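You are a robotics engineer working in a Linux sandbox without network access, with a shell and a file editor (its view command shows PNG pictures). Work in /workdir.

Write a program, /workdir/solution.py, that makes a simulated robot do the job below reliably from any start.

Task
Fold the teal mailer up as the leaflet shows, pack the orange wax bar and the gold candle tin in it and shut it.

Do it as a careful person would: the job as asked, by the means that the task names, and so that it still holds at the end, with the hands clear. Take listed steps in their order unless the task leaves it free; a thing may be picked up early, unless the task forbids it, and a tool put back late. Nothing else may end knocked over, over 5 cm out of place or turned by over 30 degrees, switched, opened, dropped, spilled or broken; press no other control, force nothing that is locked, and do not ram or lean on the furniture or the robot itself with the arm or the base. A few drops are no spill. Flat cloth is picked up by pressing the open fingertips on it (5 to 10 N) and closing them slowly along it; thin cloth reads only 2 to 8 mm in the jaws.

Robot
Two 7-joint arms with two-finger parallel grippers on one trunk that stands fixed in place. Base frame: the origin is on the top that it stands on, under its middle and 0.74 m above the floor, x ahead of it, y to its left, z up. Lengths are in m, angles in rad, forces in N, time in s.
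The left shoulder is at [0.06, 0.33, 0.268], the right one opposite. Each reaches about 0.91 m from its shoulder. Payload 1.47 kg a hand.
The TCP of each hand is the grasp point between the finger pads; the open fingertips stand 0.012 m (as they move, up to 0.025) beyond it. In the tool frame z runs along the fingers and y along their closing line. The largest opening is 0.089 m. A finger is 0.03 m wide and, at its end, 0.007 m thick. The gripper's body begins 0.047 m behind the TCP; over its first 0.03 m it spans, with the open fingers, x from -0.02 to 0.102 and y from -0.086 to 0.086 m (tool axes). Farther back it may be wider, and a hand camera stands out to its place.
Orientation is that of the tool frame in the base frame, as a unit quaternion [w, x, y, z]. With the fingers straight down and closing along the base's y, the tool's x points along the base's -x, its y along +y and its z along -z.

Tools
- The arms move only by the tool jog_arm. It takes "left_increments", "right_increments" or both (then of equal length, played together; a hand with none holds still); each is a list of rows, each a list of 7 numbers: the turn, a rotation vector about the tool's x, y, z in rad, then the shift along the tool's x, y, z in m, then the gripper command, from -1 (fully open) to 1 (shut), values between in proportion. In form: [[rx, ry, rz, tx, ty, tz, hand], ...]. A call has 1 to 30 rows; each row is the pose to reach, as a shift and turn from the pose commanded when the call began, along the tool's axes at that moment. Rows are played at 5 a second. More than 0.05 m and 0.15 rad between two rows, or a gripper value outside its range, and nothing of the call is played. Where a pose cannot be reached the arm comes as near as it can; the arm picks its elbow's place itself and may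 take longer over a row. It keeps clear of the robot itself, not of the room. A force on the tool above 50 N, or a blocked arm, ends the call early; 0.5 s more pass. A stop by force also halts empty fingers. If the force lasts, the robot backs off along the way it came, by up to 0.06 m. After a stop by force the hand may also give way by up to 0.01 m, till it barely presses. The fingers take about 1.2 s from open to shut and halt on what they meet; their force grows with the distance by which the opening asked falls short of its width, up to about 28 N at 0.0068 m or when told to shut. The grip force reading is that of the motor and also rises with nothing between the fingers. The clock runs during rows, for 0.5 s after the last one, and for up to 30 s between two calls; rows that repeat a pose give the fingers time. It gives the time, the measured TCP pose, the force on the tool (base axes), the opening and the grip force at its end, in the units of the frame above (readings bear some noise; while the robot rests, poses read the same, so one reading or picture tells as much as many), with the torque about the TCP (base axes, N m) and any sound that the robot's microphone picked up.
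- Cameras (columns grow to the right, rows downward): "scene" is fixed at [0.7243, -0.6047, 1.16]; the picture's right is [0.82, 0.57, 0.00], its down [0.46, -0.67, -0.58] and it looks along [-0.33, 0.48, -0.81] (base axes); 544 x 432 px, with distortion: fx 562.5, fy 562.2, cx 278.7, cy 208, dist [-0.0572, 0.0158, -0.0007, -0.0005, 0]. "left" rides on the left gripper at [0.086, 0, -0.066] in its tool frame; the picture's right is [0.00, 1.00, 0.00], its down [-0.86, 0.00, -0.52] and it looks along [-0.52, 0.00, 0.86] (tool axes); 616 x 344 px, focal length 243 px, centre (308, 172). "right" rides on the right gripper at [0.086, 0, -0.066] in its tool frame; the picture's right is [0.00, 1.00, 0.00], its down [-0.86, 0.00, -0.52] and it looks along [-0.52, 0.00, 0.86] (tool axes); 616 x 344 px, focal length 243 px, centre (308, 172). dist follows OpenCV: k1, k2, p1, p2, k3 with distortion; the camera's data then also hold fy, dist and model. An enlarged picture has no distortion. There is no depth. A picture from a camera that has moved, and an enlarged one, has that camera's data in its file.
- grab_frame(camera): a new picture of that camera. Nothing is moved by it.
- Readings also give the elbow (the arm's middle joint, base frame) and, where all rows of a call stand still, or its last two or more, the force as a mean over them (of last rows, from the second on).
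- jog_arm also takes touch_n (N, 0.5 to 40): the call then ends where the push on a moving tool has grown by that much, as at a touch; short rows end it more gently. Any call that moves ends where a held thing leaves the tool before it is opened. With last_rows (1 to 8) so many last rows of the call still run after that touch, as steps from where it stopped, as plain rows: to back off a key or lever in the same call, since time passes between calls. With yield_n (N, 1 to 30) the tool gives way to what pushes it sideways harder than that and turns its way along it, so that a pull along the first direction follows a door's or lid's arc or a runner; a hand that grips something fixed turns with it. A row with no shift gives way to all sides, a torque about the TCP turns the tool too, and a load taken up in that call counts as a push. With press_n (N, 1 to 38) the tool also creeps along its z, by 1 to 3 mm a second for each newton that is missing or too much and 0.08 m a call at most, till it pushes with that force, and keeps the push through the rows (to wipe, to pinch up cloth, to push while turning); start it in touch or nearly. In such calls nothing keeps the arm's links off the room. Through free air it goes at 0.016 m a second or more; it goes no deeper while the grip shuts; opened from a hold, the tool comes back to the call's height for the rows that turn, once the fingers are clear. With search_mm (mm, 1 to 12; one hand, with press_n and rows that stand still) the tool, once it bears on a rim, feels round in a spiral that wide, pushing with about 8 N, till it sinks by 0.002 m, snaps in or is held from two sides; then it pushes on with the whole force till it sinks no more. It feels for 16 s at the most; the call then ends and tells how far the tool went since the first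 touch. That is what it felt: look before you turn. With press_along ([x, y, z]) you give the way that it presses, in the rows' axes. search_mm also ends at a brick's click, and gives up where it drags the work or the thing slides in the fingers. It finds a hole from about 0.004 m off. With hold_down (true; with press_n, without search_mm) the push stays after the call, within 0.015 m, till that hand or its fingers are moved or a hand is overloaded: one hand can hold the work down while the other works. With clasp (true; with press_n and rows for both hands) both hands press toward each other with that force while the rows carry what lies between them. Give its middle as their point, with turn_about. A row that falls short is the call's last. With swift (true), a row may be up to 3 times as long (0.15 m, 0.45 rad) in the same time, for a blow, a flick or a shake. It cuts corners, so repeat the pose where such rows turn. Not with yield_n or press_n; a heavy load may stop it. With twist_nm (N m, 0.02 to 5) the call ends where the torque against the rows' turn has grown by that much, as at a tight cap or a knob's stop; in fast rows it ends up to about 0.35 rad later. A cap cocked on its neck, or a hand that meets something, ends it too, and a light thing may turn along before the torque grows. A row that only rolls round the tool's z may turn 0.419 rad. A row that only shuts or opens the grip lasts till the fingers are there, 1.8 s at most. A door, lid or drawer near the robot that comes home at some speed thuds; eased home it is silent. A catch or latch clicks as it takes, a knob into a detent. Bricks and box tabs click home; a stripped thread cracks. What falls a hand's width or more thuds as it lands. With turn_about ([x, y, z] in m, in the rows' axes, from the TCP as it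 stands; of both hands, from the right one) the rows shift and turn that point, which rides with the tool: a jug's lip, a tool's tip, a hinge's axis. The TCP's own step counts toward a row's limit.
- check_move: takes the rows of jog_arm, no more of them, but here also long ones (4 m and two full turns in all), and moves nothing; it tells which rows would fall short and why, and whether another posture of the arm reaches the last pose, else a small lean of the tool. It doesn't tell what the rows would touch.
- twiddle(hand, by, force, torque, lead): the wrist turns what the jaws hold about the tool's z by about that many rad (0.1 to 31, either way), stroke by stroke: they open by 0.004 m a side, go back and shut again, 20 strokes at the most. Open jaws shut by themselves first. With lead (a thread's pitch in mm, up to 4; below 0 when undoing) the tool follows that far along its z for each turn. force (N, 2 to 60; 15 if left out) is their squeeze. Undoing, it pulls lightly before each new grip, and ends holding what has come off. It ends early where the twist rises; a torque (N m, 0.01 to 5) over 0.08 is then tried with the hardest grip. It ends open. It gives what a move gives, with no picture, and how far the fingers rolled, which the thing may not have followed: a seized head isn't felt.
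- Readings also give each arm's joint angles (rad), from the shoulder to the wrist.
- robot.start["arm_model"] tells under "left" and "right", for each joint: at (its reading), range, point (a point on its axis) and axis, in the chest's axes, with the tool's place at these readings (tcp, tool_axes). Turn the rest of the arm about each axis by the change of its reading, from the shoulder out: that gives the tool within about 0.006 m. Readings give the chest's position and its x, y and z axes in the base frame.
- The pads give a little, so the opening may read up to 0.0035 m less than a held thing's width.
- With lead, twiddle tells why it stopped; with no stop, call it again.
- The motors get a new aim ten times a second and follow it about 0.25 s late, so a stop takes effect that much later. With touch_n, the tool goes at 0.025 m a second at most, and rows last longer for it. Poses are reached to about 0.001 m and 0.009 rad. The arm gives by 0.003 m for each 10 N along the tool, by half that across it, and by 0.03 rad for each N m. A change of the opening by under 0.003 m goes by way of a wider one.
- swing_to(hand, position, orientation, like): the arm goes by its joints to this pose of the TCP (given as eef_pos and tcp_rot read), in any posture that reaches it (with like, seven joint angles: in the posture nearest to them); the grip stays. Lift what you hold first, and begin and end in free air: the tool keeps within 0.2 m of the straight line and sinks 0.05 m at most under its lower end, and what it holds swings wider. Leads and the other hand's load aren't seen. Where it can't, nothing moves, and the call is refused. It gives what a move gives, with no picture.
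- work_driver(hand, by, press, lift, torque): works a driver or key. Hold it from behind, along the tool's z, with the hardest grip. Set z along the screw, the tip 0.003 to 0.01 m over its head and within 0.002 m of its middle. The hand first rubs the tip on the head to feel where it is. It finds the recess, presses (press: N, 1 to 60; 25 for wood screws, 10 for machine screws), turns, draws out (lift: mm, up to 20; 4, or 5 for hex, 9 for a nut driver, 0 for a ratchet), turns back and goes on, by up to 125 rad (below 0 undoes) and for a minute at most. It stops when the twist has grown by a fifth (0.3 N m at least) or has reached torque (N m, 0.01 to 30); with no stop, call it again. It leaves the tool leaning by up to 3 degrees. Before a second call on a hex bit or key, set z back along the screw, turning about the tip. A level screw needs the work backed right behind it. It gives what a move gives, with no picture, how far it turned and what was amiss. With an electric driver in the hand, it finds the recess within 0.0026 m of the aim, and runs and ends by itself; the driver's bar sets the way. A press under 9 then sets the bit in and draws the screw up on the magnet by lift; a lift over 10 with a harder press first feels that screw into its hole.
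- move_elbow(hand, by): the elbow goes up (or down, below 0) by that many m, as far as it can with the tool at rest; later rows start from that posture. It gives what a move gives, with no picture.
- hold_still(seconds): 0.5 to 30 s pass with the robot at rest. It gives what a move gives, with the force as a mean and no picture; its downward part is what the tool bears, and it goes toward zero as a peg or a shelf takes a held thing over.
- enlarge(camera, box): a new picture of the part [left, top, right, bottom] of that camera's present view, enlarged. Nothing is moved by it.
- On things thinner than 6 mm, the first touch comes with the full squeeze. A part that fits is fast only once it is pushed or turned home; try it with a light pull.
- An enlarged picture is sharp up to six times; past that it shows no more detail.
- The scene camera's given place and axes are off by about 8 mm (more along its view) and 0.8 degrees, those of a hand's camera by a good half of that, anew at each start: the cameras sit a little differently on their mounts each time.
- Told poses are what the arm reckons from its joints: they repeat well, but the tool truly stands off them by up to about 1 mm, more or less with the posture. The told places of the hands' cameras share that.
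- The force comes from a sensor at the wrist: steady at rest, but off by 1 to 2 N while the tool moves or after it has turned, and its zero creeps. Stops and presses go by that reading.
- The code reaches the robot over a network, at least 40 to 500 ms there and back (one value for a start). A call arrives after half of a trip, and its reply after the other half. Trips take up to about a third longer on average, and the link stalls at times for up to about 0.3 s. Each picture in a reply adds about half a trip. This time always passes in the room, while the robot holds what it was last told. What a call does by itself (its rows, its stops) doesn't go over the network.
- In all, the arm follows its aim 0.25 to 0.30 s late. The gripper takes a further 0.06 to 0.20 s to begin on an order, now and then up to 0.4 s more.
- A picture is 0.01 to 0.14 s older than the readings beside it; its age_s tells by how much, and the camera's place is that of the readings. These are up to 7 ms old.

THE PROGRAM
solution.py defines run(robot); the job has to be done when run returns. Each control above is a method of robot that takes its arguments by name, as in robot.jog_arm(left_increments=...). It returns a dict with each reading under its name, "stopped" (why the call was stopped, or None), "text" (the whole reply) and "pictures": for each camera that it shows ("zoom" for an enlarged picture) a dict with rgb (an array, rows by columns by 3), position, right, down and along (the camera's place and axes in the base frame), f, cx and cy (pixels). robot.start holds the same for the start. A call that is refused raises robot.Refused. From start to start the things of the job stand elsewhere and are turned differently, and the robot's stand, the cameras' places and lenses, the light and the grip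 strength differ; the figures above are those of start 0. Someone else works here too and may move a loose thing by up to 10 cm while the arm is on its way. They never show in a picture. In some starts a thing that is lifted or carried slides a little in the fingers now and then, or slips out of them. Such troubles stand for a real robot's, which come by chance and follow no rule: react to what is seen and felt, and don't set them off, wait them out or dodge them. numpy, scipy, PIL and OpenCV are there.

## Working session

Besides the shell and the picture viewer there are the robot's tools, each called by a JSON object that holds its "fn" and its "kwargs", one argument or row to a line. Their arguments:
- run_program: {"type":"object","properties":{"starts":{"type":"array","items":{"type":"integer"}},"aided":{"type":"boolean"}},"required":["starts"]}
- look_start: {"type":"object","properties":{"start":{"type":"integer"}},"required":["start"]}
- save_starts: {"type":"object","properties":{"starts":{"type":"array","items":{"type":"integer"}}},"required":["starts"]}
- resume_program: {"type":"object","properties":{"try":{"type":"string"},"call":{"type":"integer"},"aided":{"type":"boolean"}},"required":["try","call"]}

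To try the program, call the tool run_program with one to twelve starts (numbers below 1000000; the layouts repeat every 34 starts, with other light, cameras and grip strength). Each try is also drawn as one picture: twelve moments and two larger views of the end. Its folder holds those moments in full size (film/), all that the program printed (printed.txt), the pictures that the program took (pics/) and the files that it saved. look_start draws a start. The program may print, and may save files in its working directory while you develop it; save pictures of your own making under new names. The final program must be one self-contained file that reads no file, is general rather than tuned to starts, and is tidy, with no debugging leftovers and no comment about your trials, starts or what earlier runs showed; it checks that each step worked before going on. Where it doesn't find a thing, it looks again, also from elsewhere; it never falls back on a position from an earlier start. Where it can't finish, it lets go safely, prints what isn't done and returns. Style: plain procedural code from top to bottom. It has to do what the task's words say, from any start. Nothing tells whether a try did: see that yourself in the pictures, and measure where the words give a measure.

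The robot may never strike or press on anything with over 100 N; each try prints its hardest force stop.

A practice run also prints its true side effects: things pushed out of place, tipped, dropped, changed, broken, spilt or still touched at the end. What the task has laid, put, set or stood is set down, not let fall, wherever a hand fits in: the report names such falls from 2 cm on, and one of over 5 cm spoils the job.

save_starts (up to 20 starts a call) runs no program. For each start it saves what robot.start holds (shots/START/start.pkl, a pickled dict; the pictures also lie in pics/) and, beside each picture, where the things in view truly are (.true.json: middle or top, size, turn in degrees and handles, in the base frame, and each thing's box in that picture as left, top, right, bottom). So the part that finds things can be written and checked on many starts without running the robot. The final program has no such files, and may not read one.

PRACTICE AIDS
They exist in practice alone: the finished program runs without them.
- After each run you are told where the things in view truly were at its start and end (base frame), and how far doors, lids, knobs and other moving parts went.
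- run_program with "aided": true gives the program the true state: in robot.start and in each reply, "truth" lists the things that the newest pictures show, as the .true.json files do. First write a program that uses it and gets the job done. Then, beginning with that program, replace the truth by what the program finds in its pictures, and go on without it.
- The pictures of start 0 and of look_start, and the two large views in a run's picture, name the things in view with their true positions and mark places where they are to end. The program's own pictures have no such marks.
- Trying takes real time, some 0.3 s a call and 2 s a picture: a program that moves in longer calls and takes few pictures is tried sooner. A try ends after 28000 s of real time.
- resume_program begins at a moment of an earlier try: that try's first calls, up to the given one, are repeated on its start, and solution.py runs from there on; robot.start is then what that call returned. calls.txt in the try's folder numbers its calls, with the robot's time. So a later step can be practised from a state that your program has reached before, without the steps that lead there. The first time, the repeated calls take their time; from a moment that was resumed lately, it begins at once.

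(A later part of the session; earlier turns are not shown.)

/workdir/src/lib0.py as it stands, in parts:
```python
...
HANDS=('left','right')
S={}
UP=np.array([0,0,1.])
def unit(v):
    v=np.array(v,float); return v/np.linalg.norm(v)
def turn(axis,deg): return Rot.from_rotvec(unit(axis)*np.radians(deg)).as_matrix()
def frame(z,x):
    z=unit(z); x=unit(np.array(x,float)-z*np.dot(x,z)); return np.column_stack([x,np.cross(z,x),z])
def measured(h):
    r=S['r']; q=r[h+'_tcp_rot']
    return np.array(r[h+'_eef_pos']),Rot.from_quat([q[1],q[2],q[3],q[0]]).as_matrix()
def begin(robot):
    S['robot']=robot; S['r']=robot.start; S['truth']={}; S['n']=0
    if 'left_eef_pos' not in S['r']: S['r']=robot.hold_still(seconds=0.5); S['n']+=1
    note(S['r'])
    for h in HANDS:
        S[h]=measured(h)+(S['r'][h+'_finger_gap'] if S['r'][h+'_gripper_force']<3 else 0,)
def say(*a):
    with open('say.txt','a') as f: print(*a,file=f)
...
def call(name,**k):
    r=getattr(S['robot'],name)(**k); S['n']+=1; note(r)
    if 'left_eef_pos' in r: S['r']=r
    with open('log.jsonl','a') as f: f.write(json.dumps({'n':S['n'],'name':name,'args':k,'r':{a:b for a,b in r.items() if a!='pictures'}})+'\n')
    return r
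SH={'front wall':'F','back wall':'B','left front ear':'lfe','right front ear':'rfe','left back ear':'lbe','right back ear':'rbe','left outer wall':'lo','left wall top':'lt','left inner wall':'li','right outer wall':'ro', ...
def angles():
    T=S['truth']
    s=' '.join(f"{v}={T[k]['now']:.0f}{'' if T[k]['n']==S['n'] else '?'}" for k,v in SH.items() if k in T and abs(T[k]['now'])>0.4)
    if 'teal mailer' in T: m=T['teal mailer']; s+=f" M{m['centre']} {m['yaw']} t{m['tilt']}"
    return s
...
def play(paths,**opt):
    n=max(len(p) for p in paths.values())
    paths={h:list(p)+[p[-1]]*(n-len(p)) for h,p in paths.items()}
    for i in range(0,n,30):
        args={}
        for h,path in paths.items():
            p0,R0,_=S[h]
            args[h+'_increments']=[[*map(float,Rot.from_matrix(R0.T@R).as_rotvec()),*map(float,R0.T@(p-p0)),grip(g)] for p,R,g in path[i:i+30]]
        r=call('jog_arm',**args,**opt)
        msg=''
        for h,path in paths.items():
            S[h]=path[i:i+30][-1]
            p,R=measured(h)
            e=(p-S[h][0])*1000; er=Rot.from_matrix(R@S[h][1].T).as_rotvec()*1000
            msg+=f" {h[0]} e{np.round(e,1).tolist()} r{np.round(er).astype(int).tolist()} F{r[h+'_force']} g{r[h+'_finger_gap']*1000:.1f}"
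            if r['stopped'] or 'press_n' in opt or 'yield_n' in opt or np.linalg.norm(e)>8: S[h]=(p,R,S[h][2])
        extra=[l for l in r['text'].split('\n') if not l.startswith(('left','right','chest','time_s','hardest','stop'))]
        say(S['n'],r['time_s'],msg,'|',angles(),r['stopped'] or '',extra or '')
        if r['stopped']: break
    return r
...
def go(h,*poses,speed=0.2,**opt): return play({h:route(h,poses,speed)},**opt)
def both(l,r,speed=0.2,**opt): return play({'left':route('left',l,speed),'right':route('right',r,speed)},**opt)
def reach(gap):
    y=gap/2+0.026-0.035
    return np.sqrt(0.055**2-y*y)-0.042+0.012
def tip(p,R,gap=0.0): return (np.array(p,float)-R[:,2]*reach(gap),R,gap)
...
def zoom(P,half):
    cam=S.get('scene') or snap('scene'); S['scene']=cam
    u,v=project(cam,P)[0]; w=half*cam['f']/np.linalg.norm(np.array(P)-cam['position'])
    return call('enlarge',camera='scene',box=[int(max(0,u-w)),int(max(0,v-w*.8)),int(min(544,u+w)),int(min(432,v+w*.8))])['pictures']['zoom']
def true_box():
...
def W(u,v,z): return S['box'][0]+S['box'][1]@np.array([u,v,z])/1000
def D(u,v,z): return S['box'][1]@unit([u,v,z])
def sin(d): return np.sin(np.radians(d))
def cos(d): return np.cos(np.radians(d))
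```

```bash
cd /workdir; tools/s 600
```

```text
/workdir/runs/006_start5
00:28:40
1 2.7  r e[-0.5, 0.3, -0.2] r[-2, 2, -1] F[-0.1, -0.1, 0.0] g88.9 |  M[0.247, -0.039, 0.002] 86.0 t0  
{'stopped': None, 'text': 'every row is in reach', 'every row is in reach': '', 'truth': [{'name': 'teal mailer', 'centre': [0.247, -0.039, 0.002], 'size': [0.196, 0.113, 0.003], 'yaw': 86.0, 'tilt': 0, 'foot_top_z': [0.0, 0.003], 'n': 2}, {'name': 'orange wax bar', 'centre': [0.118, 0.197, 0.009], 'size': [0.09, 0.042, 0.017], 'yaw': -126.0, 'tilt': 0, 'foot_top_z': [0.0, 0.017], 'n': 2}, {'name': 'teal mailer inside', 'top': [0.243, -0.039, 0.003], 'size': [0.152, 0.086], 'yaw': 86.0, 'n': 2}, {'name': 'gold candle tin', 'centre': [0.239, 0.288, 0.01], 'size': [0.054, 0.054, 0.02], 'yaw': 11
right hand would fall short: row 1 (row 1: the arm would meet the robot's body; short by 0.118 m and 0.0 rad; no clear posture reaches the last pose from here)
4 5.0  r e[-0.2, 0.6, 8.2] r[0, 2, -1] F[0.1, 0.2, 0.6] g88.9 |  M[0.247, -0.039, 0.002] 86.0 t0 stopped in row 7 (right hand): the force on the tool changed by as much as was asked; the commanded pose now lies on the row's line, as far along as the tool got 
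5 5.9  r e[0.0, 0.0, 0.0] r[0, 0, 0] F[0.1, -0.1, 0.4] g88.9 |  M[0.247, -0.039, 0.002] 86.0 t0  
6 6.8  r e[0.3, -0.3, 0.3] r[0, 2, -1] F[-0.1, -0.1, 0.3] g88.9 |  M[0.247, -0.039, 0.002] 86.0 t0  
7 7.7  r e[0.4, -0.3, 1.2] r[0, 0, -1] F[-0.5, -0.6, 2.7] g88.9 |  M[0.247, -0.039, 0.002] 86.0 t0  
8 8.6  r e[0.4, -0.2, 2.1] r[0, 0, -1] F[-1.4, -1.8, 5.9] g89.1 |  M[0.247, -0.039, 0.002] 86.0 t0  
9 9.6  r e[0.4, -0.1, 3.0] r[0, 0, -1] F[-2.2, -2.7, 8.7] g89.1 |  M[0.247, -0.039, 0.002] 86.0 t0  
10 10.5  r e[0.5, 0.1, 3.9] r[-2, 0, -1] F[-2.7, -3.4, 11.5] g89.1 |  M[0.247, -0.039, 0.002] 86.0 t0  
11 11.6  r e[0.0, 1.1, 3.1] r[2, 0, -1] F[-4.1, -0.5, 8.9] g90.0 |  M[0.255, -0.039, 0.002] 86.0 t0  
12 12.9  r e[0.5, 0.7, 2.2] r[2, 0, -1] F[-3.1, 0.3, 6.0] g90.9 |  M[0.27, -0.038, 0.002] 86.0 t0  
13 14.4  r e[0.6, 0.3, 1.6] r[0, 2, -1] F[-2.7, 0.1, 6.5] g91.3 |  M[0.291, -0.04, 0.002] 86.0 t0  
14 15.8  r e[6.3, 45.6, 4.3] r[8, -4, -56] F[0.3, -0.7, 3.6] g88.9 |  M[0.292, -0.046, 0.002] 86.0 t0 stopped in row 4 (right hand): the held thing left the tool; the commanded pose is now the measured one 
15 17.9  r e[-0.9, 0.5, -1.0] r[2, 2, 2] F[-0.2, -0.2, -0.4] g88.9 |  M[0.292, -0.046, 0.002] 86.0 t0  
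16 19.1  r e[-1.2, 0.9, -0.4] r[-2, 0, -1] F[0.1, -0.1, 0.0] g20.5 |  M[0.292, -0.046, 0.002] 86.0 t0  
17 20.0  r e[-1.0, 0.7, -0.9] r[-2, 2, 1] F[0.0, -0.2, 0.0] g0.0 |  M[0.292, -0.046, 0.002] 86.0 t0  
18 20.9  r e[-1.4, 0.7, -0.5] r[-2, 2, 1] F[-0.3, -0.3, 0.2] g0.0 |  M[0.292, -0.046, 0.002] 86.0 t0  
19 21.9  r e[-1.6, 0.5, -0.9] r[-2, 2, 1] F[-0.3, -0.1, 0.0] g0.0 |  M[0.292, -0.046, 0.002] 86.0 t0  
20 22.8  r e[-0.8, 1.4, 0.0] r[-2, 0, 1] F[-1.1, -1.2, 2.7] g0.0 |  M[0.292, -0.046, 0.002] 86.0 t0  
21 23.7  r e[-0.8, 1.4, 0.9] r[0, 0, 1] F[-1.4, -0.6, 5.2] g0.0 |  M[0.292, -0.046, 0.002] 86.0 t0  
22 24.6  r e[-0.8, 1.4, 1.9] r[2, 0, 1] F[-1.2, -1.5, 7.1] g0.0 |  M[0.292, -0.046, 0.002] 86.0 t0  
23 25.5  r e[-0.8, 1.4, 2.9] r[2, 0, 1] F[-1.2, -1.4, 7.2] g0.0 |  M[0.292, -0.046, 0.002] 86.0 t0  
24 26.4  r e[-1.4, 0.3, -1.2] r[0, 2, 1] F[-0.7, -0.5, -0.4] g0.0 |  M[0.292, -0.046, 0.002] 86.0 t0  
```

```bash
cd /workdir; cat >> src/lib0.py <<'E'
def chain(h,q):
    m=S['model'][h]; R=np.eye(3); t=np.array([0,0,0.268]); P=[]; A=[]
    for at,p,a,x in zip(m['at'],m['point'],m['axis'],q):
        p=np.array(p); a=unit(a); P.append(R@p+t); A.append(R@a)
        Q=cv2.Rodrigues(a*(x-at))[0]; t=t+R@(p-Q@p); R=R@Q
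    return np.array(P),np.array(A),R@m['tcp']+t,R@np.array(m['tool_axes']).T
def ik(h,p,R,q3=0.0,q0=None):
    s=1 if h=='left' else -1
    w=p-R[:,2]*0.25; az=np.arctan2(w[1]-s*0.33,w[0]-0.06)
    q=np.array([-s*az,0.2,q3,2.2,0,0.8,0]) if q0 is None else np.array(q0,float)
    if q0 is None:
        R0=chain(h,q)[3]; q[6]=-s*np.arctan2(R[:,0]@R0[:,1],R[:,0]@R0[:,0])
    q[2]=q3
    for i in range(80):
        P,A,t,Q=chain(h,q); e=np.r_[p-t,0.3*Rot.from_matrix(R@Q.T).as_rotvec()]
        if np.abs(e).max()<1e-4: break
        J=np.vstack([np.cross(A,t-P).T,0.3*A.T]); J[:,2]=0
        d=J.T@np.linalg.solve(J@J.T+1e-4*np.eye(6),e); q+=d*min(1,0.4/np.abs(d).max())
    q[6]=(q[6]+np.pi)%(2*np.pi)-np.pi
    return q,np.abs(e).max()
def swing(h,pose,q3=0):
    q,e=ik(h,pose[0],pose[1],q3); x,y,z,w=Rot.from_matrix(pose[1]).as_quat()
    r=call('swing_to',hand=h,position=list(map(float,pose[0])),orientation=[w,x,y,z],like=q.tolist())
    S[h]=(np.array(pose[0]),pose[1],S[h][2])
    say(S['n'],r['time_s'],'swing',h,np.round(q,2),r[h+'_joint angles'],np.round((measured(h)[0]-pose[0])*1000,1),r['stopped'])
def O(cam,lu=0,lv=0):
    """hand with camera toward box direction cam (deg from +u), leaning lu toward +u and lv toward +v"""
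    z=-D(np.tan(np.radians(lu)),np.tan(np.radians(lv)),1)
    ax=np.cross(-UP,z); n=np.linalg.norm(ax)
    T=turn(ax,np.degrees(np.arctan2(n,-z[2]))) if n>1e-9 else np.eye(3)
    return T@frame(-UP,D(cos(cam),sin(cam),0))
E
python3 - <<'E'
import pickle
st=pickle.load(open('/workdir/shots/0/start.pkl','rb'))
open('/workdir/src/lib0.py','a').write("S['model']="+repr(st['arm_model'])+"\n")
E
cat > src/e3.py <<'E'
def run(robot):
    begin(robot); true_box()
    go('left',([0.42,0.2,0.3],S['left'][1],0))
    swing('left',tip(W(120,-40,150),O(-90,25)))
    swing('right',tip(W(-130,-100,150),O(-90,0)))
    both([tip(W(60,0,150),O(-90,25)),tip(W(60,0,15),O(-90,25))],[tip(W(-60,-145,60),O(-90)),tip(W(-60,-145,10),O(-90))])
    both([tip(W(60,0,2),O(-90,25))],[tip(W(-60,-145,5),O(-90))],speed=0.02)
    go('right',tip(W(-60,-145,-4),O(-90)),speed=0.01,touch_n=2)
    for v in (-138,-135,-134,-133,-132): go('right',tip(W(-60,v,0.8),O(-90)))
    for a in (3,6,10,20,30): go('right',tip(W(-60,-56.5-15-60.5*cos(a),0.8+55*sin(a)),O(-90)))
    zoom(W(0,0,0),0.25)
    def push(a,h=25):
        return tip(W(-60,-56.5-15-1.5/sin(a)-h/np.tan(np.radians(a)),h+1.5),O(-90))
    for a in (40,60,50,40,30,25,60,75,90,80,70,60,50,40,30): go('right',push(a),speed=0.05)
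    zoom(W(0,0,0),0.25)
    call('hold_still',seconds=10); say(angles())
    go('right',push(40,50),push(90,55),speed=0.05)
    for v in (10,20,30,40,30,20,10,0,-10,-20,-30): go('right',tip(W(-60,-56.5-16.5+v,40),O(-90)),speed=0.05)
    zoom(W(0,0,0),0.25)
    for i in range(3): call('hold_still',seconds=10); say(angles())
E
cat src/lib0.py src/e3.py > solution.py
```

```text
(no output)
```

{"fn": "run_program", "kwargs": {
  "starts": [5],
  "aided": true
}}

```text
start 5: the program ran to its end; ended at 99 s after 51 calls; force stops 0; side effects: post box is still touched; picture: runs/007_start5/film.png
truly, at the start (base frame, m): teal mailer middle [0.247, -0.039, 0.002], turned 86.0 degrees; orange wax bar middle [0.118, 0.197, 0.009], turned -126.0 degrees; teal mailer inside top [0.243, -0.039, 0.003], turned 86.0 degrees; gold candle tin middle [0.239, 0.288, 0.01], turned 115.0 degrees; teal mailer front wall middle [0.335, -0.045, 0.002], turned to 0.0 degrees (shut 90.0, open 0.0); teal mailer left front ear middle [0.326, -0.165, 0.002], turned to -0.0 degrees (shut 90.0, open 0.0); teal mailer right front ear middle [0.342, 0.075, 0.002], turned to -0.0 degrees (shut 90.0, open 0.0); teal mailer left outer wall middle [0.239, -0.169, 0.002], turned to 0.0 degrees (shut 90.0, open 0.0); teal mailer left wall top middle [0.236, -0.204, 0.002], turned to 0.0 degrees (shut 90.0, open 0.0); teal mailer right outer wall middle [0.256, 0.09, 0.002], turned to -0.0 degrees (shut 90.0, open 0.0); teal mailer left inner wall middle [0.234, -0.238, 0.002], turned to 0.0 degrees (shut 90.0, open 0.0); teal mailer right wall top middle [0.258, 0.125, 0.002], turned to 0.0 degrees (shut 90.0, open 0.0); teal mailer back wall middle [0.159, -0.034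, 0.002], turned to -0.0 degrees (shut 90.0, open 0.0); teal mailer right inner wall middle [0.26, 0.159, 0.002], turned to 0.0 degrees (shut 90.0, open 0.0); teal mailer left back ear middle [0.153, -0.153, 0.002], turned to 0.0 degrees (shut 90.0, open 0.0); teal mailer right back ear middle [0.169, 0.086, 0.002], turned to 0.0 degrees (shut 90.0, open 0.0)
truly, at the end (base frame, m): teal mailer middle [0.245, -0.039, 0.002], turned 85.0 degrees; orange wax bar middle [0.118, 0.197, 0.009], turned -126.0 degrees; teal mailer inside top [0.241, -0.039, 0.003], turned 85.0 degrees; gold candle tin middle [0.239, 0.288, 0.01], turned 115.0 degrees; teal mailer right outer wall middle [0.256, 0.09, 0.002], turned to 0.0 degrees (shut 90.0, open 0.0); teal mailer front wall middle [0.333, -0.047, 0.002], turned to 0.3 degrees (shut 90.0, open 0.0); teal mailer left front ear middle [0.322, -0.166, 0.002], turned to -0.0 degrees (shut 90.0, open 0.0); teal mailer right wall top middle [0.259, 0.125, 0.002], turned to -0.0 degrees (shut 90.0, open 0.0); teal mailer right front ear middle [0.342, 0.073, 0.002], turned to 0.0 degrees (shut 90.0, open 0.0); teal mailer right back ear middle [0.169, 0.088, 0.002], turned to 0.0 degrees (shut 90.0, open 0.0); teal mailer back wall middle [0.158, -0.032, 0.002], turned to 0.0 degrees (shut 90.0, open 0.0); teal mailer right inner wall middle [0.262, 0.159, 0.002], turned to -0.0 degrees (shut 90.0, open 0.0); teal mailer left outer wall middle [0.235, -0.169, 0.002], turned to -0.0 degrees (shut 90.0, open 0.0); teal mailer left wall top middle [0.232, -0.203, 0.002], turned to -0.0 degrees (shut 90.0, open 0.0); teal mailer right lid wing middle [0.08, 0.085, 0.002], turned to 0.0 degrees (shut 90.0, open 0.0); teal mailer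 left inner wall middle [0.229, -0.238, 0.002], turned to 0.0 degrees (shut 90.0, open 0.0)
truly, parts that move: teal mailer front wall turns from 90 (shut) to 0 (open) degrees: 0 at the start, 0 to 0.3 on the way, 0.3 at the end; teal mailer left front ear turns from 90 (shut) to 0 (open) degrees: -0 at the start, -0 to -0 on the way, -0 at the end; teal mailer right front ear turns from 90 (shut) to 0 (open) degrees: -0 at the start, -0 to -0 on the way, 0 at the end; teal mailer left outer wall turns from 90 (shut) to 0 (open) degrees: 0 at the start, 0 to 0 on the way, -0 at the end; teal mailer left wall top turns from 90 (shut) to 0 (open) degrees: 0 at the start, 0 to 0 on the way, -0 at the end; teal mailer right outer wall turns from 90 (shut) to 0 (open) degrees: -0 at the start, -0 to -0 on the way, 0 at the end; teal mailer left inner wall turns from 90 (shut) to 0 (open) degrees: 0 at the start, 0 to 0 on the way, 0 at the end; teal mailer right wall top turns from 90 (shut) to 0 (open) degrees: 0 at the start, 0 to 0 on the way, -0 at the end
```

```bash
cd /workdir; tools/s
```

```text
/workdir/runs/007_start5
00:32:59
1 1.4  l e[-0.2, -0.4, 0.7] r[6, 4, 0] F[-0.4, 0.0, -0.2] g0.0 |  M[0.247, -0.039, 0.002] 86.0 t0  
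2 6.0 swing left [ 0.62 -0.54  0.    2.79  0.57  0.73  0.16] [0.457, -0.553, 0.133, 2.758, 0.627, 0.792, 0.246] [11.4  4.3 11.5] stopped (left hand): the arm was blocked; the commanded pose is now the measured one
3 10.5 swing right [ 0.51 -0.46  0.    2.64  0.    0.96  0.57] [0.487, -0.457, 0.019, 2.639, 0.007, 0.962, 0.567] [ 0.2 -0.1  0. ] None
4 12.4  l e[14.9, -1.3, 13.3] r[6, 41, 142] F[-0.1, 0.2, -0.5] g0.0 r e[0.3, 0.7, -0.5] r[6, 2, -3] F[1.8, 3.7, -0.7] g0.0 |  M[0.247, -0.039, 0.002] 86.0 t0  
5 14.7  l e[1.0, 0.4, 2.0] r[-4, -2, 2] F[1.0, 0.7, 4.5] g0.0 r e[0.2, 0.1, -0.3] r[6, 2, -3] F[1.4, 4.1, -0.3] g0.0 |  M[0.247, -0.039, 0.002] 86.0 t0  
6 16.4  r e[0.2, 0.1, 3.9] r[6, 2, -3] F[-0.3, -0.2, 0.7] g0.0 |  M[0.247, -0.039, 0.002] 86.0 t0 stopped in row 5 (right hand): the force on the tool changed by as much as was asked; the commanded pose now lies on the row's line, as far along as the tool got 
7 17.3  r e[-0.5, -0.3, 0.3] r[-6, 0, -3] F[0.1, 0.0, -0.2] g0.0 |  M[0.247, -0.039, 0.002] 86.0 t0  
8 18.2  r e[-0.2, -0.2, 0.3] r[-6, 0, -1] F[-0.1, -0.1, -0.4] g0.0 |  M[0.247, -0.039, 0.002] 86.0 t0  
9 19.1  r e[0.4, 0.2, 0.3] r[-6, 0, -3] F[0.9, -0.6, -0.7] g0.0 |  M[0.247, -0.039, 0.002] 86.0 t0  
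10 20.0  r e[0.1, 0.0, 0.4] r[-6, 0, -3] F[1.4, -0.7, 0.1] g0.0 |  M[0.246, -0.039, 0.002] 86.0 t0  
11 20.9  r e[-0.2, -0.1, 0.4] r[-6, -2, -3] F[1.4, -0.9, -0.2] g0.0 |  M[0.246, -0.039, 0.002] 85.0 t0  
12 21.8  r e[-0.4, -0.2, -0.1] r[-6, 0, -1] F[0.5, 0.3, -0.6] g0.0 |  M[0.245, -0.039, 0.002] 85.0 t0  
13 22.7  r e[-0.2, -0.2, -0.0] r[-6, 0, -1] F[-0.2, 0.0, -0.2] g0.0 |  M[0.245, -0.039, 0.002] 85.0 t0  
14 23.6  r e[0.3, -0.2, 0.5] r[-6, 0, -1] F[0.0, -0.2, -0.4] g0.0 |  M[0.245, -0.039, 0.002] 85.0 t0  
15 24.6  r e[-0.4, -0.3, -0.1] r[-6, 0, -1] F[0.1, -0.2, -0.4] g0.0 |  M[0.245, -0.039, 0.002] 85.0 t0  
16 25.5  r e[0.2, 0.2, -0.2] r[-6, 0, -3] F[0.2, 0.3, -0.6] g0.0 |  M[0.245, -0.039, 0.002] 85.0 t0  
19 27.3  r e[-0.4, -0.3, 0.1] r[-6, 0, -1] F[0.1, -0.6, -0.5] g0.0 |  M[0.245, -0.039, 0.002] 85.0 t0  
20 28.4  r e[-0.3, -0.2, 0.3] r[-6, -2, -1] F[0.0, 0.2, -0.1] g0.0 |  M[0.245, -0.039, 0.002] 85.0 t0  
21 29.3  r e[-0.3, -0.1, 0.0] r[-6, 0, -3] F[0.0, -0.2, 0.1] g0.0 |  M[0.245, -0.039, 0.002] 85.0 t0  
22 30.2  r e[-0.1, 0.1, -0.1] r[-6, 0, -1] F[0.0, 0.2, -0.4] g0.0 |  M[0.245, -0.039, 0.002] 85.0 t0  
23 31.4  r e[-0.1, -0.1, -0.2] r[-6, 0, -1] F[0.2, 0.0, -0.5] g0.0 |  M[0.245, -0.039, 0.002] 85.0 t0  
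24 32.5  r e[-0.0, 0.3, -0.2] r[-6, 0, -3] F[0.1, 0.2, -0.3] g0.0 |  M[0.245, -0.039, 0.002] 85.0 t0  
25 34.2  r e[0.2, -0.0, -0.1] r[-6, 0, -1] F[-0.1, -0.1, -0.4] g0.0 |  M[0.245, -0.039, 0.002] 85.0 t0  
26 35.1  r e[-0.2, -0.7, 0.1] r[-6, 0, -1] F[-0.1, -0.1, -0.5] g0.0 |  M[0.245, -0.039, 0.002] 85.0 t0  
27 36.0  r e[0.1, -0.2, 0.0] r[-6, 0, -3] F[-0.4, -0.1, -0.6] g0.0 |  M[0.245, -0.039, 0.002] 85.0 t0  
28 36.9  r e[-0.3, -0.8, -0.2] r[-6, 0, -1] F[-0.6, 0.4, -0.3] g0.0 |  M[0.245, -0.039, 0.002] 85.0 t0  
29 37.8  r e[0.1, -0.2, -0.3] r[-6, 0, -3] F[-0.2, 0.1, -0.5] g0.0 |  M[0.245, -0.039, 0.002] 85.0 t0  
30 38.7  r e[-0.0, -0.6, -0.2] r[-6, 0, -3] F[-0.2, 0.0, -0.2] g0.0 |  M[0.245, -0.039, 0.002] 85.0 t0  
31 39.6  r e[-0.1, -0.6, -0.3] r[-6, 0, -3] F[-0.3, 0.0, -0.3] g0.0 |  M[0.245, -0.039, 0.002] 85.0 t0  
32 40.5  r e[-0.0, -0.3, -0.2] r[-6, 0, -1] F[0.1, 0.3, -0.4] g0.0 |  M[0.245, -0.039, 0.002] 85.0 t0  
33 41.7  r e[0.1, 0.0, -0.1] r[-6, 0, -3] F[-0.5, 0.3, -0.4] g0.0 |  M[0.245, -0.039, 0.002] 85.0 t0  
 M[0.245, -0.039, 0.002] 85.0 t0
36 55.3  r e[-0.3, -0.2, -0.1] r[-6, 0, -1] F[0.0, -0.2, -0.5] g0.0 |  M[0.245, -0.039, 0.002] 85.0 t0  
37 56.4  r e[-1.0, 0.0, -0.4] r[-8, 0, -1] F[0.4, 0.1, -0.1] g0.0 |  M[0.245, -0.039, 0.002] 85.0 t0  
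38 57.3  r e[-0.3, -1.0, -0.1] r[-6, 0, -3] F[-0.2, 0.2, -0.4] g0.0 |  M[0.245, -0.039, 0.002] 85.0 t0  
39 58.2  r e[0.1, -0.2, -0.2] r[-6, -2, -1] F[-0.2, 0.1, -0.4] g0.0 |  M[0.245, -0.039, 0.002] 85.0 t0  
40 59.4  r e[-0.7, -0.7, 0.0] r[-6, 0, -1] F[0.1, 0.4, -0.2] g0.0 |  M[0.245, -0.039, 0.002] 85.0 t0  
41 60.5  r e[0.2, -0.0, -0.3] r[-6, 0, -3] F[-0.3, -0.3, 0.1] g0.0 |  M[0.245, -0.039, 0.002] 85.0 t0  
42 61.4  r e[-0.0, -0.9, -0.3] r[-6, 0, -3] F[-0.2, -0.2, -0.3] g0.0 |  M[0.245, -0.039, 0.002] 85.0 t0  
43 62.3  r e[-0.0, -0.1, -0.5] r[-6, 2, -3] F[-0.2, 0.0, -0.2] g0.0 |  M[0.245, -0.039, 0.002] 85.0 t0  
44 63.4  r e[-0.4, -0.4, -0.5] r[-6, 2, -3] F[-0.4, 0.2, -0.5] g0.0 |  M[0.245, -0.039, 0.002] 85.0 t0  
45 64.3  r e[-0.2, -0.0, 0.3] r[-6, 0, -3] F[-0.2, 0.1, -0.6] g0.0 |  M[0.245, -0.039, 0.002] 85.0 t0  
46 65.4  r e[-0.0, -0.5, -0.2] r[-6, 0, -1] F[-0.2, 0.1, -0.2] g0.0 |  M[0.245, -0.039, 0.002] 85.0 t0  
47 66.3  r e[0.3, -0.4, -0.4] r[-6, 2, -3] F[-0.1, 0.0, -0.3] g0.0 |  M[0.245, -0.039, 0.002] 85.0 t0  
 M[0.245, -0.039, 0.002] 85.0 t0
 M[0.245, -0.039, 0.002] 85.0 t0
 M[0.245, -0.039, 0.002] 85.0 t0
```

```bash
cd /workdir; python3 - <<'E'
s=open('src/lib0.py').read()
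s=s.replace("""f" {h[0]} e{np.round(e,1).tolist()} r{np.round(er).astype(int).tolist()} F{r[h+'_force']} g{r[h+'_finger_gap']*1000:.1f}\"""","""f" {h[0]} e{fmt(S['box'][1].T@e)}"+(f" r{fmt(er)}" if np.linalg.norm(er)>20 else '')+(f" g{r[h+'_finger_gap']*1000:.1f}" if abs(r[h+'_finger_gap']-S[h][2])>0.0007 else '')""")
s=s.replace("""        extra=[""","""        for h in HANDS: msg+=f" F{h[0]}{fmt(S['box'][1].T@r[h+'_force'])}"
        extra=[""")
s=s.replace("def note(r):","""def fmt(v): return '('+' '.join(f'{x:.1f}' for x in v)+')'
def note(r):""")
s=s.replace("r['stopped'] or '',extra","(r['stopped'] or '').split('; the commanded')[0],extra")
s=s.replace("""s+=f" M{m['centre']} {m['yaw']} t{m['tilt']}\"""","""s+=" M%.0f,%.0f,%.0f"%tuple(np.array(m['centre'])*1000)+f" {m['yaw']:.0f}"+(f" t{m['tilt']}" if m['tilt'] else '')""")
s+='''
def at(p,R,gap,x=0,y=0,z=0):
    """pose with the point (x,y,z mm; from the middle of the fingertips, tool axes) at p"""
    return (np.array(p,float)-R@np.array([x/1000,y/1000,z/1000+reach(gap)]),R,gap)
def ang(n): return S['truth'][{v:k for k,v in SH.items()}[n]]['now']
'''
open('src/lib0.py','w').write(s)
E
cat > src/e4.py <<'E'
def run(robot):
    begin(robot); true_box()
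    go('left',([0.42,0.15,0.3],S['left'][1],0.07))
    swing('right',tip(W(-200,-100,150),O(-90,0)))
    swing('left',tip(W(40,-100,150),O(-90,0),0.07))
    both([tip(W(20,0,15),O(-90),0.07)],[tip(W(-245,0,30),O(-90,0,-20))])
    go('left',tip(W(20,0,-3),O(-90),0.07),speed=0.02)
    E=-229
    for name,R,gap,x,y,z0 in (('outer0',O(-90),0,0,7,0.3),('pad',O(-90,0),0.06,0,-30,3.5),('outer15',O(-90,-15),0,0,7,3.6),('corner',O(-135,0),0,-15,7,0.3),('inlean',O(-90,10),0,0,7,0.2)):
        true_box()
        if R[:,1]@D(1,0,0)<0: y=-y
        say(name)
        if name=='pad': R=O(-90,-8); z0=1.2
        if name=='outer15': continue
        go('right',at(W(E-10,0,25),R,gap,x,y)); go('right',S['right'],S['right'],S['right'],at(W(E-5,0,z0),R,gap,x,y),speed=0.03)
        for d in (-1,0,1,2): go('right',at(W(E+d,0,z0),R,gap,x,y),speed=0.01)
        for z in (2,5,10,20): go('right',at(W(E+2+z*z/260,0,z0+z),R,gap,x,y),speed=0.01)
        zoom(W(-200,0,0),0.15)
        go('right',at(W(E-15,0,z0+20),R,gap,x,y),speed=0.05)
E
cat src/lib0.py src/e4.py > solution.py
```

```text
(no output)
```

{"fn": "run_program", "kwargs": {
  "starts": [5],
  "aided": true
}}

```text
start 5: the program ran to its end; ended at 74 s after 54 calls; force stops 0; side effects: post box is still touched; picture: runs/008_start5/film.png
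truly, at the start (base frame, m): teal mailer middle [0.247, -0.039, 0.002], turned 86.0 degrees; orange wax bar middle [0.118, 0.197, 0.009], turned -126.0 degrees; teal mailer inside top [0.243, -0.039, 0.003], turned 86.0 degrees; gold candle tin middle [0.239, 0.288, 0.01], turned 115.0 degrees; teal mailer front wall middle [0.335, -0.045, 0.002], turned to 0.0 degrees (shut 90.0, open 0.0); teal mailer left front ear middle [0.326, -0.165, 0.002], turned to -0.0 degrees (shut 90.0, open 0.0); teal mailer right front ear middle [0.342, 0.075, 0.002], turned to -0.0 degrees (shut 90.0, open 0.0); teal mailer left outer wall middle [0.239, -0.169, 0.002], turned to 0.0 degrees (shut 90.0, open 0.0); teal mailer left wall top middle [0.236, -0.204, 0.002], turned to 0.0 degrees (shut 90.0, open 0.0); teal mailer right outer wall middle [0.256, 0.09, 0.002], turned to -0.0 degrees (shut 90.0, open 0.0); teal mailer left inner wall middle [0.234, -0.238, 0.002], turned to 0.0 degrees (shut 90.0, open 0.0); teal mailer right wall top middle [0.258, 0.125, 0.002], turned to 0.0 degrees (shut 90.0, open 0.0); teal mailer back wall middle [0.159, -0.034, 0.002], turned to -0.0 degrees (shut 90.0, open 0.0); teal mailer right inner wall middle [0.26, 0.159, 0.002], turned to 0.0 degrees (shut 90.0, open 0.0); teal mailer left back ear middle [0.153, -0.153, 0.002], turned to 0.0 degrees (shut 90.0, open 0.0); teal mailer right back ear middle [0.169, 0.086, 0.002], turned to 0.0 degrees (shut 90.0, open 0.0)
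truly, at the end (base frame, m): teal mailer middle [0.248, -0.04, 0.002], turned 86.0 degrees; orange wax bar middle [0.118, 0.197, 0.009], turned -126.0 degrees; gold candle tin middle [0.239, 0.288, 0.01], turned 115.0 degrees; teal mailer left inner wall middle [0.235, -0.238, 0.002], turned to 0.7 degrees (shut 90.0, open 0.0); teal mailer front wall middle [0.335, -0.045, 0.002], turned to 0.0 degrees (shut 90.0, open 0.0); teal mailer left wall top middle [0.237, -0.204, 0.002], turned to 0.6 degrees (shut 90.0, open 0.0); teal mailer back wall middle [0.16, -0.034, 0.002], turned to 0.0 degrees (shut 90.0, open 0.0); teal mailer right outer wall middle [0.256, 0.09, 0.002], turned to 0.0 degrees (shut 90.0, open 0.0); teal mailer left outer wall middle [0.239, -0.169, 0.002], turned to -0.0 degrees (shut 90.0, open 0.0); teal mailer right front ear middle [0.342, 0.074, 0.002], turned to 0.0 degrees (shut 90.0, open 0.0); teal mailer right wall top middle [0.259, 0.125, 0.002], turned to -0.0 degrees (shut 90.0, open 0.0); teal mailer left back ear middle [0.153, -0.154, 0.002], turned to 0.0 degrees (shut 90.0, open 0.0); teal mailer left front ear middle [0.326, -0.165, 0.002], turned to 0.0 degrees (shut 90.0, open 0.0); teal mailer lid middle [0.074, -0.028, 0.002], turned to -0.0 degrees (shut 90.0, open 0.0); teal mailer right inner wall middle [0.261, 0.159, 0.002], turned to -0.0 degrees (shut 90.0, open 0.0); teal mailer left lid wing middle [0.066, -0.138, 0.002], turned to -0.0 degrees (shut 90.0, open 0.0)
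truly, parts that move: teal mailer front wall turns from 90 (shut) to 0 (open) degrees: 0 at the start, 0 to 0 on the way, 0 at the end; teal mailer left front ear turns from 90 (shut) to 0 (open) degrees: -0 at the start, -0 to -0 on the way, 0 at the end; teal mailer right front ear turns from 90 (shut) to 0 (open) degrees: -0 at the start, -0 to -0 on the way, 0 at the end; teal mailer left outer wall turns from 90 (shut) to 0 (open) degrees: 0 at the start, 0 to 5.4 on the way, -0 at the end; teal mailer left wall top turns from 90 (shut) to 0 (open) degrees: 0 at the start, 0 to 4.9 on the way, 0.6 at the end; teal mailer right outer wall turns from 90 (shut) to 0 (open) degrees: -0 at the start, -0 to -0 on the way, 0 at the end; teal mailer left inner wall turns from 90 (shut) to 0 (open) degrees: 0 at the start, 0 to 4.6 on the way, 0.7 at the end; teal mailer right wall top turns from 90 (shut) to 0 (open) degrees: 0 at the start, 0 to 0 on the way, -0 at the end
```

```bash
cd /workdir; tools/s
```

```text
/workdir/runs/008_start5
00:36:32
1 1.7  l e(-0.5 0.2 -0.2) Fl(-0.6 0.4 -0.2) Fr(0.2 0.1 0.3) |  M247,-39,2 86  
2 5.9 swing right [ 0.3  -0.59  0.    2.73  0.    1.    0.37] [0.295, -0.592, 0.005, 2.731, 0.0, 1.002, 0.368] [ 0.2 -0.1  0.1] None
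3 9.2 swing left [ 0.86 -0.01  0.    2.24 -0.    0.92  0.79] [0.733, -0.01, 0.129, 2.232, -0.003, 0.922, 0.792] [-0.3 -0.6  0.2] None
4 11.0  l e(0.2 0.3 0.4) r e(-0.2 0.4 -0.3) Fl(-0.2 0.7 -0.6) Fr(3.1 -1.2 -0.3) |  M247,-39,2 86  
5 13.3  l e(-0.7 -0.2 5.4) g70.8 Fl(2.5 3.9 12.9) Fr(2.8 -1.2 -0.6) |  M247,-39,2 86  
outer0
6 15.6  r e(0.9 -0.7 -0.1) Fl(2.5 3.9 12.9) Fr(3.7 -1.6 -0.3) |  M247,-39,2 86  
7 17.9  r e(-0.3 -0.6 -0.2) Fl(2.8 3.8 12.7) Fr(4.1 -1.2 -0.9) |  M247,-39,2 86  
8 19.2  r e(-0.5 0.2 -0.1) Fl(2.6 4.0 12.4) Fr(3.8 -1.4 -0.9) |  M247,-39,2 86  
9 20.1  r e(-0.5 0.2 0.0) Fl(2.6 3.8 12.7) Fr(4.0 -1.1 -0.7) |  M247,-39,2 86  
10 21.0  r e(-0.8 0.1 -0.2) Fl(2.7 3.7 12.8) Fr(1.5 -0.7 -0.1) |  M247,-39,2 86  
11 21.9  r e(-1.6 0.0 -0.1) Fl(2.5 3.8 12.6) Fr(0.1 -0.4 0.1) |  M247,-39,2 86  
12 23.0  r e(-1.2 -0.1 -0.4) Fl(2.7 3.8 12.7) Fr(-0.5 -0.9 -0.6) |  M247,-39,2 86  
13 24.2  r e(-1.2 0.1 -0.1) Fl(2.3 3.9 12.5) Fr(-0.5 -0.4 -1.2) | lo=1 lt=1 li=1 M247,-39,2 86  
14 25.5  r e(-1.0 -0.0 -0.6) Fl(2.7 3.8 12.6) Fr(0.2 -0.9 -0.9) | lo=2 lt=2 li=2 M248,-39,2 86  
15 27.4  r e(-0.7 -0.0 -0.4) Fl(2.4 4.0 12.4) Fr(-0.7 -1.4 -0.7) | lo=4 lt=5 li=5 M248,-39,2 86  
18 29.3  r e(0.2 0.6 -0.2) Fl(2.6 3.9 12.6) Fr(4.0 -1.5 -0.3) | li=1 M248,-39,2 86  
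pad
19 30.5  r e(0.8 0.5 -0.2) Fl(2.7 3.7 12.6) Fr(4.0 -1.0 -0.6) | li=1 M248,-39,2 86  
20 32.8  r e(-0.0 0.6 -0.3) Fl(2.9 3.6 12.7) Fr(4.1 -1.4 -0.6) | li=1 M248,-39,2 86  
21 33.9  r e(0.3 -0.1 -0.2) Fl(3.0 3.8 12.5) Fr(3.8 -1.3 -0.6) | li=1 M248,-40,2 86  
22 34.9  r e(-0.6 0.1 -0.2) Fl(3.0 3.5 12.5) Fr(3.7 -1.3 -0.6) | li=1 M248,-40,2 86  
23 35.8  r e(-0.5 0.0 -0.3) Fl(2.8 3.6 12.5) Fr(1.8 -1.0 -0.9) | li=1 M248,-40,2 86  
24 36.7  r e(-1.2 0.0 -0.4) Fl(2.5 3.5 12.4) Fr(-0.4 -0.6 -0.7) | li=1 M248,-40,2 86  
25 37.8  r e(-1.1 -0.0 -0.4) Fl(2.8 3.5 12.5) Fr(-0.7 -0.6 -0.7) | lo=1 lt=0 li=1 M248,-40,2 86  
26 38.9  r e(-1.1 -0.0 -0.2) Fl(2.7 3.7 12.4) Fr(-0.8 -0.6 -0.5) | lo=2 lt=1 li=1 M248,-40,2 86  
27 40.2  r e(-1.1 -0.0 0.3) Fl(2.9 3.5 12.7) Fr(-0.0 -1.1 -0.4) | lo=3 lt=3 li=2 M248,-39,2 86  
28 42.1  r e(-0.7 -0.2 -0.5) Fl(2.9 3.2 12.3) Fr(0.3 -1.0 -0.4) | lo=5 lt=5 li=4 M248,-39,2 86  
30 43.7  r e(0.8 0.2 0.6) Fl(3.4 3.0 13.0) Fr(4.3 -0.6 -0.6) | lt=0 li=1 M248,-39,2 86  
outer15
corner
31 45.8  r e(0.3 -0.1 0.3) Fl(2.6 2.4 10.8) Fr(3.7 -1.0 -1.0) | lt=0 li=1 M248,-40,2 86  ['the right forearm leant on something, up to 5 N']
32 48.1  r e(0.1 -0.2 0.3) Fl(2.5 2.3 11.1) Fr(4.2 -1.4 -0.5) | lt=0 li=1 M248,-40,2 86  
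33 49.2  r e(0.1 -0.4 -0.1) Fl(2.7 2.3 11.2) Fr(3.5 -1.0 -0.9) | lt=0 li=1 M248,-40,2 86  
34 50.1  r e(-0.1 -0.2 -0.1) Fl(2.8 2.5 11.1) Fr(3.3 -1.3 -0.7) | li=1 M248,-40,2 86  
35 51.0  r e(-0.4 -0.2 -0.2) Fl(2.7 2.3 11.1) Fr(1.1 -0.9 -1.2) | li=0 M248,-40,2 86  
36 52.0  r e(-1.1 -0.2 -0.2) Fl(2.6 2.2 11.1) Fr(-0.1 -0.6 -0.5) | li=0 M248,-40,2 86  
37 53.1  r e(-1.0 0.0 -0.8) Fl(2.8 2.3 11.1) Fr(-0.4 -0.1 -0.8) | lo=1 li=0 M248,-40,2 86  
38 54.2  r e(-0.9 -0.0 -0.3) Fl(2.7 2.4 11.2) Fr(-0.8 -0.1 -0.7) | lo=2 lt=1 li=1 M248,-40,2 86  
39 55.5  r e(-0.9 -0.1 -0.9) Fl(2.6 2.3 11.2) Fr(-0.9 -0.4 -1.0) | lo=2 lt=2 li=2 M248,-40,2 86  
40 57.4  r e(-0.7 -0.3 -0.4) Fl(2.9 2.0 11.1) Fr(0.3 -0.2 -0.4) | lo=5 lt=5 li=4 M248,-40,2 86  
42 58.8  r e(-0.2 0.3 -0.7) Fl(3.0 1.8 11.2) Fr(4.0 -0.8 -0.9) | lt=1 li=1 M248,-40,2 86  
inlean
43 60.9  r e(-0.1 -0.6 -0.4) Fl(3.0 2.1 11.1) Fr(3.5 -1.2 -0.9) | lt=1 li=1 M248,-40,2 86  
44 63.2  r e(-0.2 0.4 -0.2) Fl(2.9 2.1 11.4) Fr(4.2 -1.2 -0.8) | lt=1 li=1 M248,-40,2 86  
45 64.5  r e(-0.1 -0.5 0.1) Fl(2.8 2.1 11.2) Fr(4.0 -1.4 -0.9) | lt=1 li=1 M248,-40,2 86  
46 65.4  r e(-0.1 -0.0 0.1) Fl(2.9 2.2 11.3) Fr(2.6 -0.9 -0.9) | lt=0 li=1 M248,-40,2 86  
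47 66.3  r e(-0.9 -0.1 -0.0) Fl(2.8 2.0 11.1) Fr(0.5 -1.4 -0.5) | li=1 M248,-40,2 86  
48 67.2  r e(-1.8 -0.2 -0.2) Fl(2.9 2.2 11.2) Fr(0.1 -1.3 -0.4) | li=1 M248,-40,2 86  
49 68.4  r e(-1.7 0.1 -0.5) Fl(2.9 2.1 11.2) Fr(0.4 -1.0 -0.5) | lo=1 li=1 M248,-40,2 86  
50 69.5  r e(-1.6 -0.1 -0.2) Fl(2.8 2.2 11.4) Fr(0.6 -1.2 -0.8) | lo=2 lt=1 li=1 M248,-40,2 86  
51 70.8  r e(-1.5 -0.0 -0.3) Fl(2.7 2.0 11.3) Fr(0.2 -0.9 -0.7) | lo=3 lt=2 li=2 M248,-40,2 86  
52 72.7  r e(-1.2 -0.1 -0.2) Fl(2.7 2.2 11.2) Fr(1.2 -1.2 -0.7) | lo=5 lt=4 li=4 M248,-40,2 86  
54 74.1  r e(0.4 0.2 -0.1) Fl(3.0 2.1 11.1) Fr(4.0 -1.2 -1.1) | lt=1 li=1 M248,-40,2 86  
```

```bash
cd /workdir; cat > src/e5.py <<'E'
def run(robot):
    begin(robot); true_box()
    go('left',([0.42,0.15,0.3],S['left'][1],0.08))
    swing('right',tip(W(-100,-130,150),O(-90,0)))
    swing('left',tip(W(120,-100,150),O(-90,0),0.08))
    R=O(-90)
    both([tip(W(115,0,15),O(-90,0,-20),0.08)],[tip(W(-50,-145,30),R)])
    both([at(W(115,-15,-4),O(-90,0,-20),0.08,15)],[at(W(-50,-125,0.5),R,0,-15)],speed=0.02)
    def edge(a,r=60.5): return at(W(-50,-56.5-r*cos(a),0.5+(r-3)*sin(a)),R,0,-15)
    def push(a,h=25): return at(W(-50,-56.5-1.5/sin(a)-h/np.tan(np.radians(a)),h+1.5),R,0,-15)
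    go('right',edge(0),speed=0.01)
    go('right',*[edge(a) for a in range(2,31,2)],speed=0.02)
    go('right',push(30,25),push(30,4),speed=0.05)
    go('right',push(5,4),speed=0.05)
    go('right',push(60,20),speed=0.05)
    go('right',push(5,4),speed=0.05)
    go('right',push(60,20),push(90,25),speed=0.05)
    go('right',push(30,25),push(10,8),speed=0.05)
    call('hold_still',seconds=5); say(angles())
    for v,z in ((20,30),(35,30),(48,20),(56,12)):
        go('right',push(60,20),push(90,45),speed=0.05)
        Q=O(-90,0,-25)
        go('right',at(W(-50,-58,50),Q,0,-15),*[at(W(-50,-56.5-48*cos(a),2+48*sin(a)),Q,0,-15) for a in np.linspace(90,90+v*1.3,6)],speed=0.05)
        go('right',*[at(W(-50,-56.5-48*cos(a),2+48*sin(a)),Q,0,-15) for a in np.linspace(90+v*1.3,30,10)],speed=0.1)
        zoom(W(0,0,0),0.25)
    for i in range(2): call('hold_still',seconds=10); say(angles())
E
cat src/lib0.py src/e5.py > solution.py
```

```text
(no output)
```

{"fn": "run_program", "kwargs": {
  "starts": [5],
  "aided": true
}}

```text
start 5: the program ran to its end; ended at 93 s after 33 calls; force stops 0; side effects: post box is still touched; post box right side is still touched; picture: runs/009_start5/film.png
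truly, at the start (base frame, m): teal mailer middle [0.247, -0.039, 0.002], turned 86.0 degrees; orange wax bar middle [0.118, 0.197, 0.009], turned -126.0 degrees; teal mailer inside top [0.243, -0.039, 0.003], turned 86.0 degrees; gold candle tin middle [0.239, 0.288, 0.01], turned 115.0 degrees; teal mailer front wall middle [0.335, -0.045, 0.002], turned to 0.0 degrees (shut 90.0, open 0.0); teal mailer left front ear middle [0.326, -0.165, 0.002], turned to -0.0 degrees (shut 90.0, open 0.0); teal mailer right front ear middle [0.342, 0.075, 0.002], turned to -0.0 degrees (shut 90.0, open 0.0); teal mailer left outer wall middle [0.239, -0.169, 0.002], turned to 0.0 degrees (shut 90.0, open 0.0); teal mailer left wall top middle [0.236, -0.204, 0.002], turned to 0.0 degrees (shut 90.0, open 0.0); teal mailer right outer wall middle [0.256, 0.09, 0.002], turned to -0.0 degrees (shut 90.0, open 0.0); teal mailer left inner wall middle [0.234, -0.238, 0.002], turned to 0.0 degrees (shut 90.0, open 0.0); teal mailer right wall top middle [0.258, 0.125, 0.002], turned to 0.0 degrees (shut 90.0, open 0.0); teal mailer back wall middle [0.159, -0.034, 0.002], turned to -0.0 degrees (shut 90.0, open 0.0); teal mailer right inner wall middle [0.26, 0.159, 0.002], turned to 0.0 degrees (shut 90.0, open 0.0); teal mailer left back ear middle [0.153, -0.153, 0.002], turned to 0.0 degrees (shut 90.0, open 0.0); teal mailer right back ear middle [0.169, 0.086, 0.002], turned to 0.0 degrees (shut 90.0, open 0.0)
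truly, at the end (base frame, m): teal mailer middle [0.248, -0.04, 0.002], turned 86.0 degrees; orange wax bar middle [0.118, 0.197, 0.009], turned -126.0 degrees; teal mailer inside top [0.244, -0.04, 0.003], turned 86.0 degrees; gold candle tin middle [0.239, 0.288, 0.01], turned 115.0 degrees; teal mailer right outer wall middle [0.257, 0.09, 0.002], turned to -0.0 degrees (shut 90.0, open 0.0); teal mailer right wall top middle [0.26, 0.125, 0.002], turned to 0.5 degrees (shut 90.0, open 0.0); teal mailer front wall middle [0.335, -0.046, 0.002], turned to 0.1 degrees (shut 90.0, open 0.0); teal mailer right front ear middle [0.343, 0.073, 0.002], turned to 0.0 degrees (shut 90.0, open 0.0); teal mailer right inner wall middle [0.262, 0.159, 0.002], turned to -0.0 degrees (shut 90.0, open 0.0); teal mailer left front ear middle [0.325, -0.166, 0.002], turned to -0.0 degrees (shut 90.0, open 0.0); teal mailer right back ear middle [0.17, 0.086, 0.002], turned to 0.0 degrees (shut 90.0, open 0.0); teal mailer back wall middle [0.16, -0.033, 0.002], turned to -0.0 degrees (shut 90.0, open 0.0); teal mailer left outer wall middle [0.238, -0.169, 0.002], turned to -0.0 degrees (shut 90.0, open 0.0); teal mailer left wall top middle [0.236, -0.204, 0.002], turned to -0.0 degrees (shut 90.0, open 0.0); teal mailer right lid wing middle [0.081, 0.083, 0.002], turned to 0.0 degrees (shut 90.0, open 0.0); teal mailer left inner wall middle [0.233, -0.238, 0.002], turned to -0.0 degrees (shut 90.0, open 0.0)
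truly, parts that move: teal mailer front wall turns from 90 (shut) to 0 (open) degrees: 0 at the start, 0 to 0.6 on the way, 0.1 at the end; teal mailer left front ear turns from 90 (shut) to 0 (open) degrees: -0 at the start, -0 to -0 on the way, -0 at the end; teal mailer right front ear turns from 90 (shut) to 0 (open) degrees: -0 at the start, -0 to -0 on the way, 0 at the end; teal mailer left outer wall turns from 90 (shut) to 0 (open) degrees: 0 at the start, 0 to 0 on the way, -0 at the end; teal mailer left wall top turns from 90 (shut) to 0 (open) degrees: 0 at the start, 0 to 0 on the way, -0 at the end; teal mailer right outer wall turns from 90 (shut) to 0 (open) degrees: -0 at the start, -0 to -0 on the way, -0 at the end; teal mailer left inner wall turns from 90 (shut) to 0 (open) degrees: 0 at the start, 0 to 0 on the way, -0 at the end; teal mailer right wall top turns from 90 (shut) to 0 (open) degrees: 0 at the start, 0 to 0.5 on the way, 0.5 at the end
```

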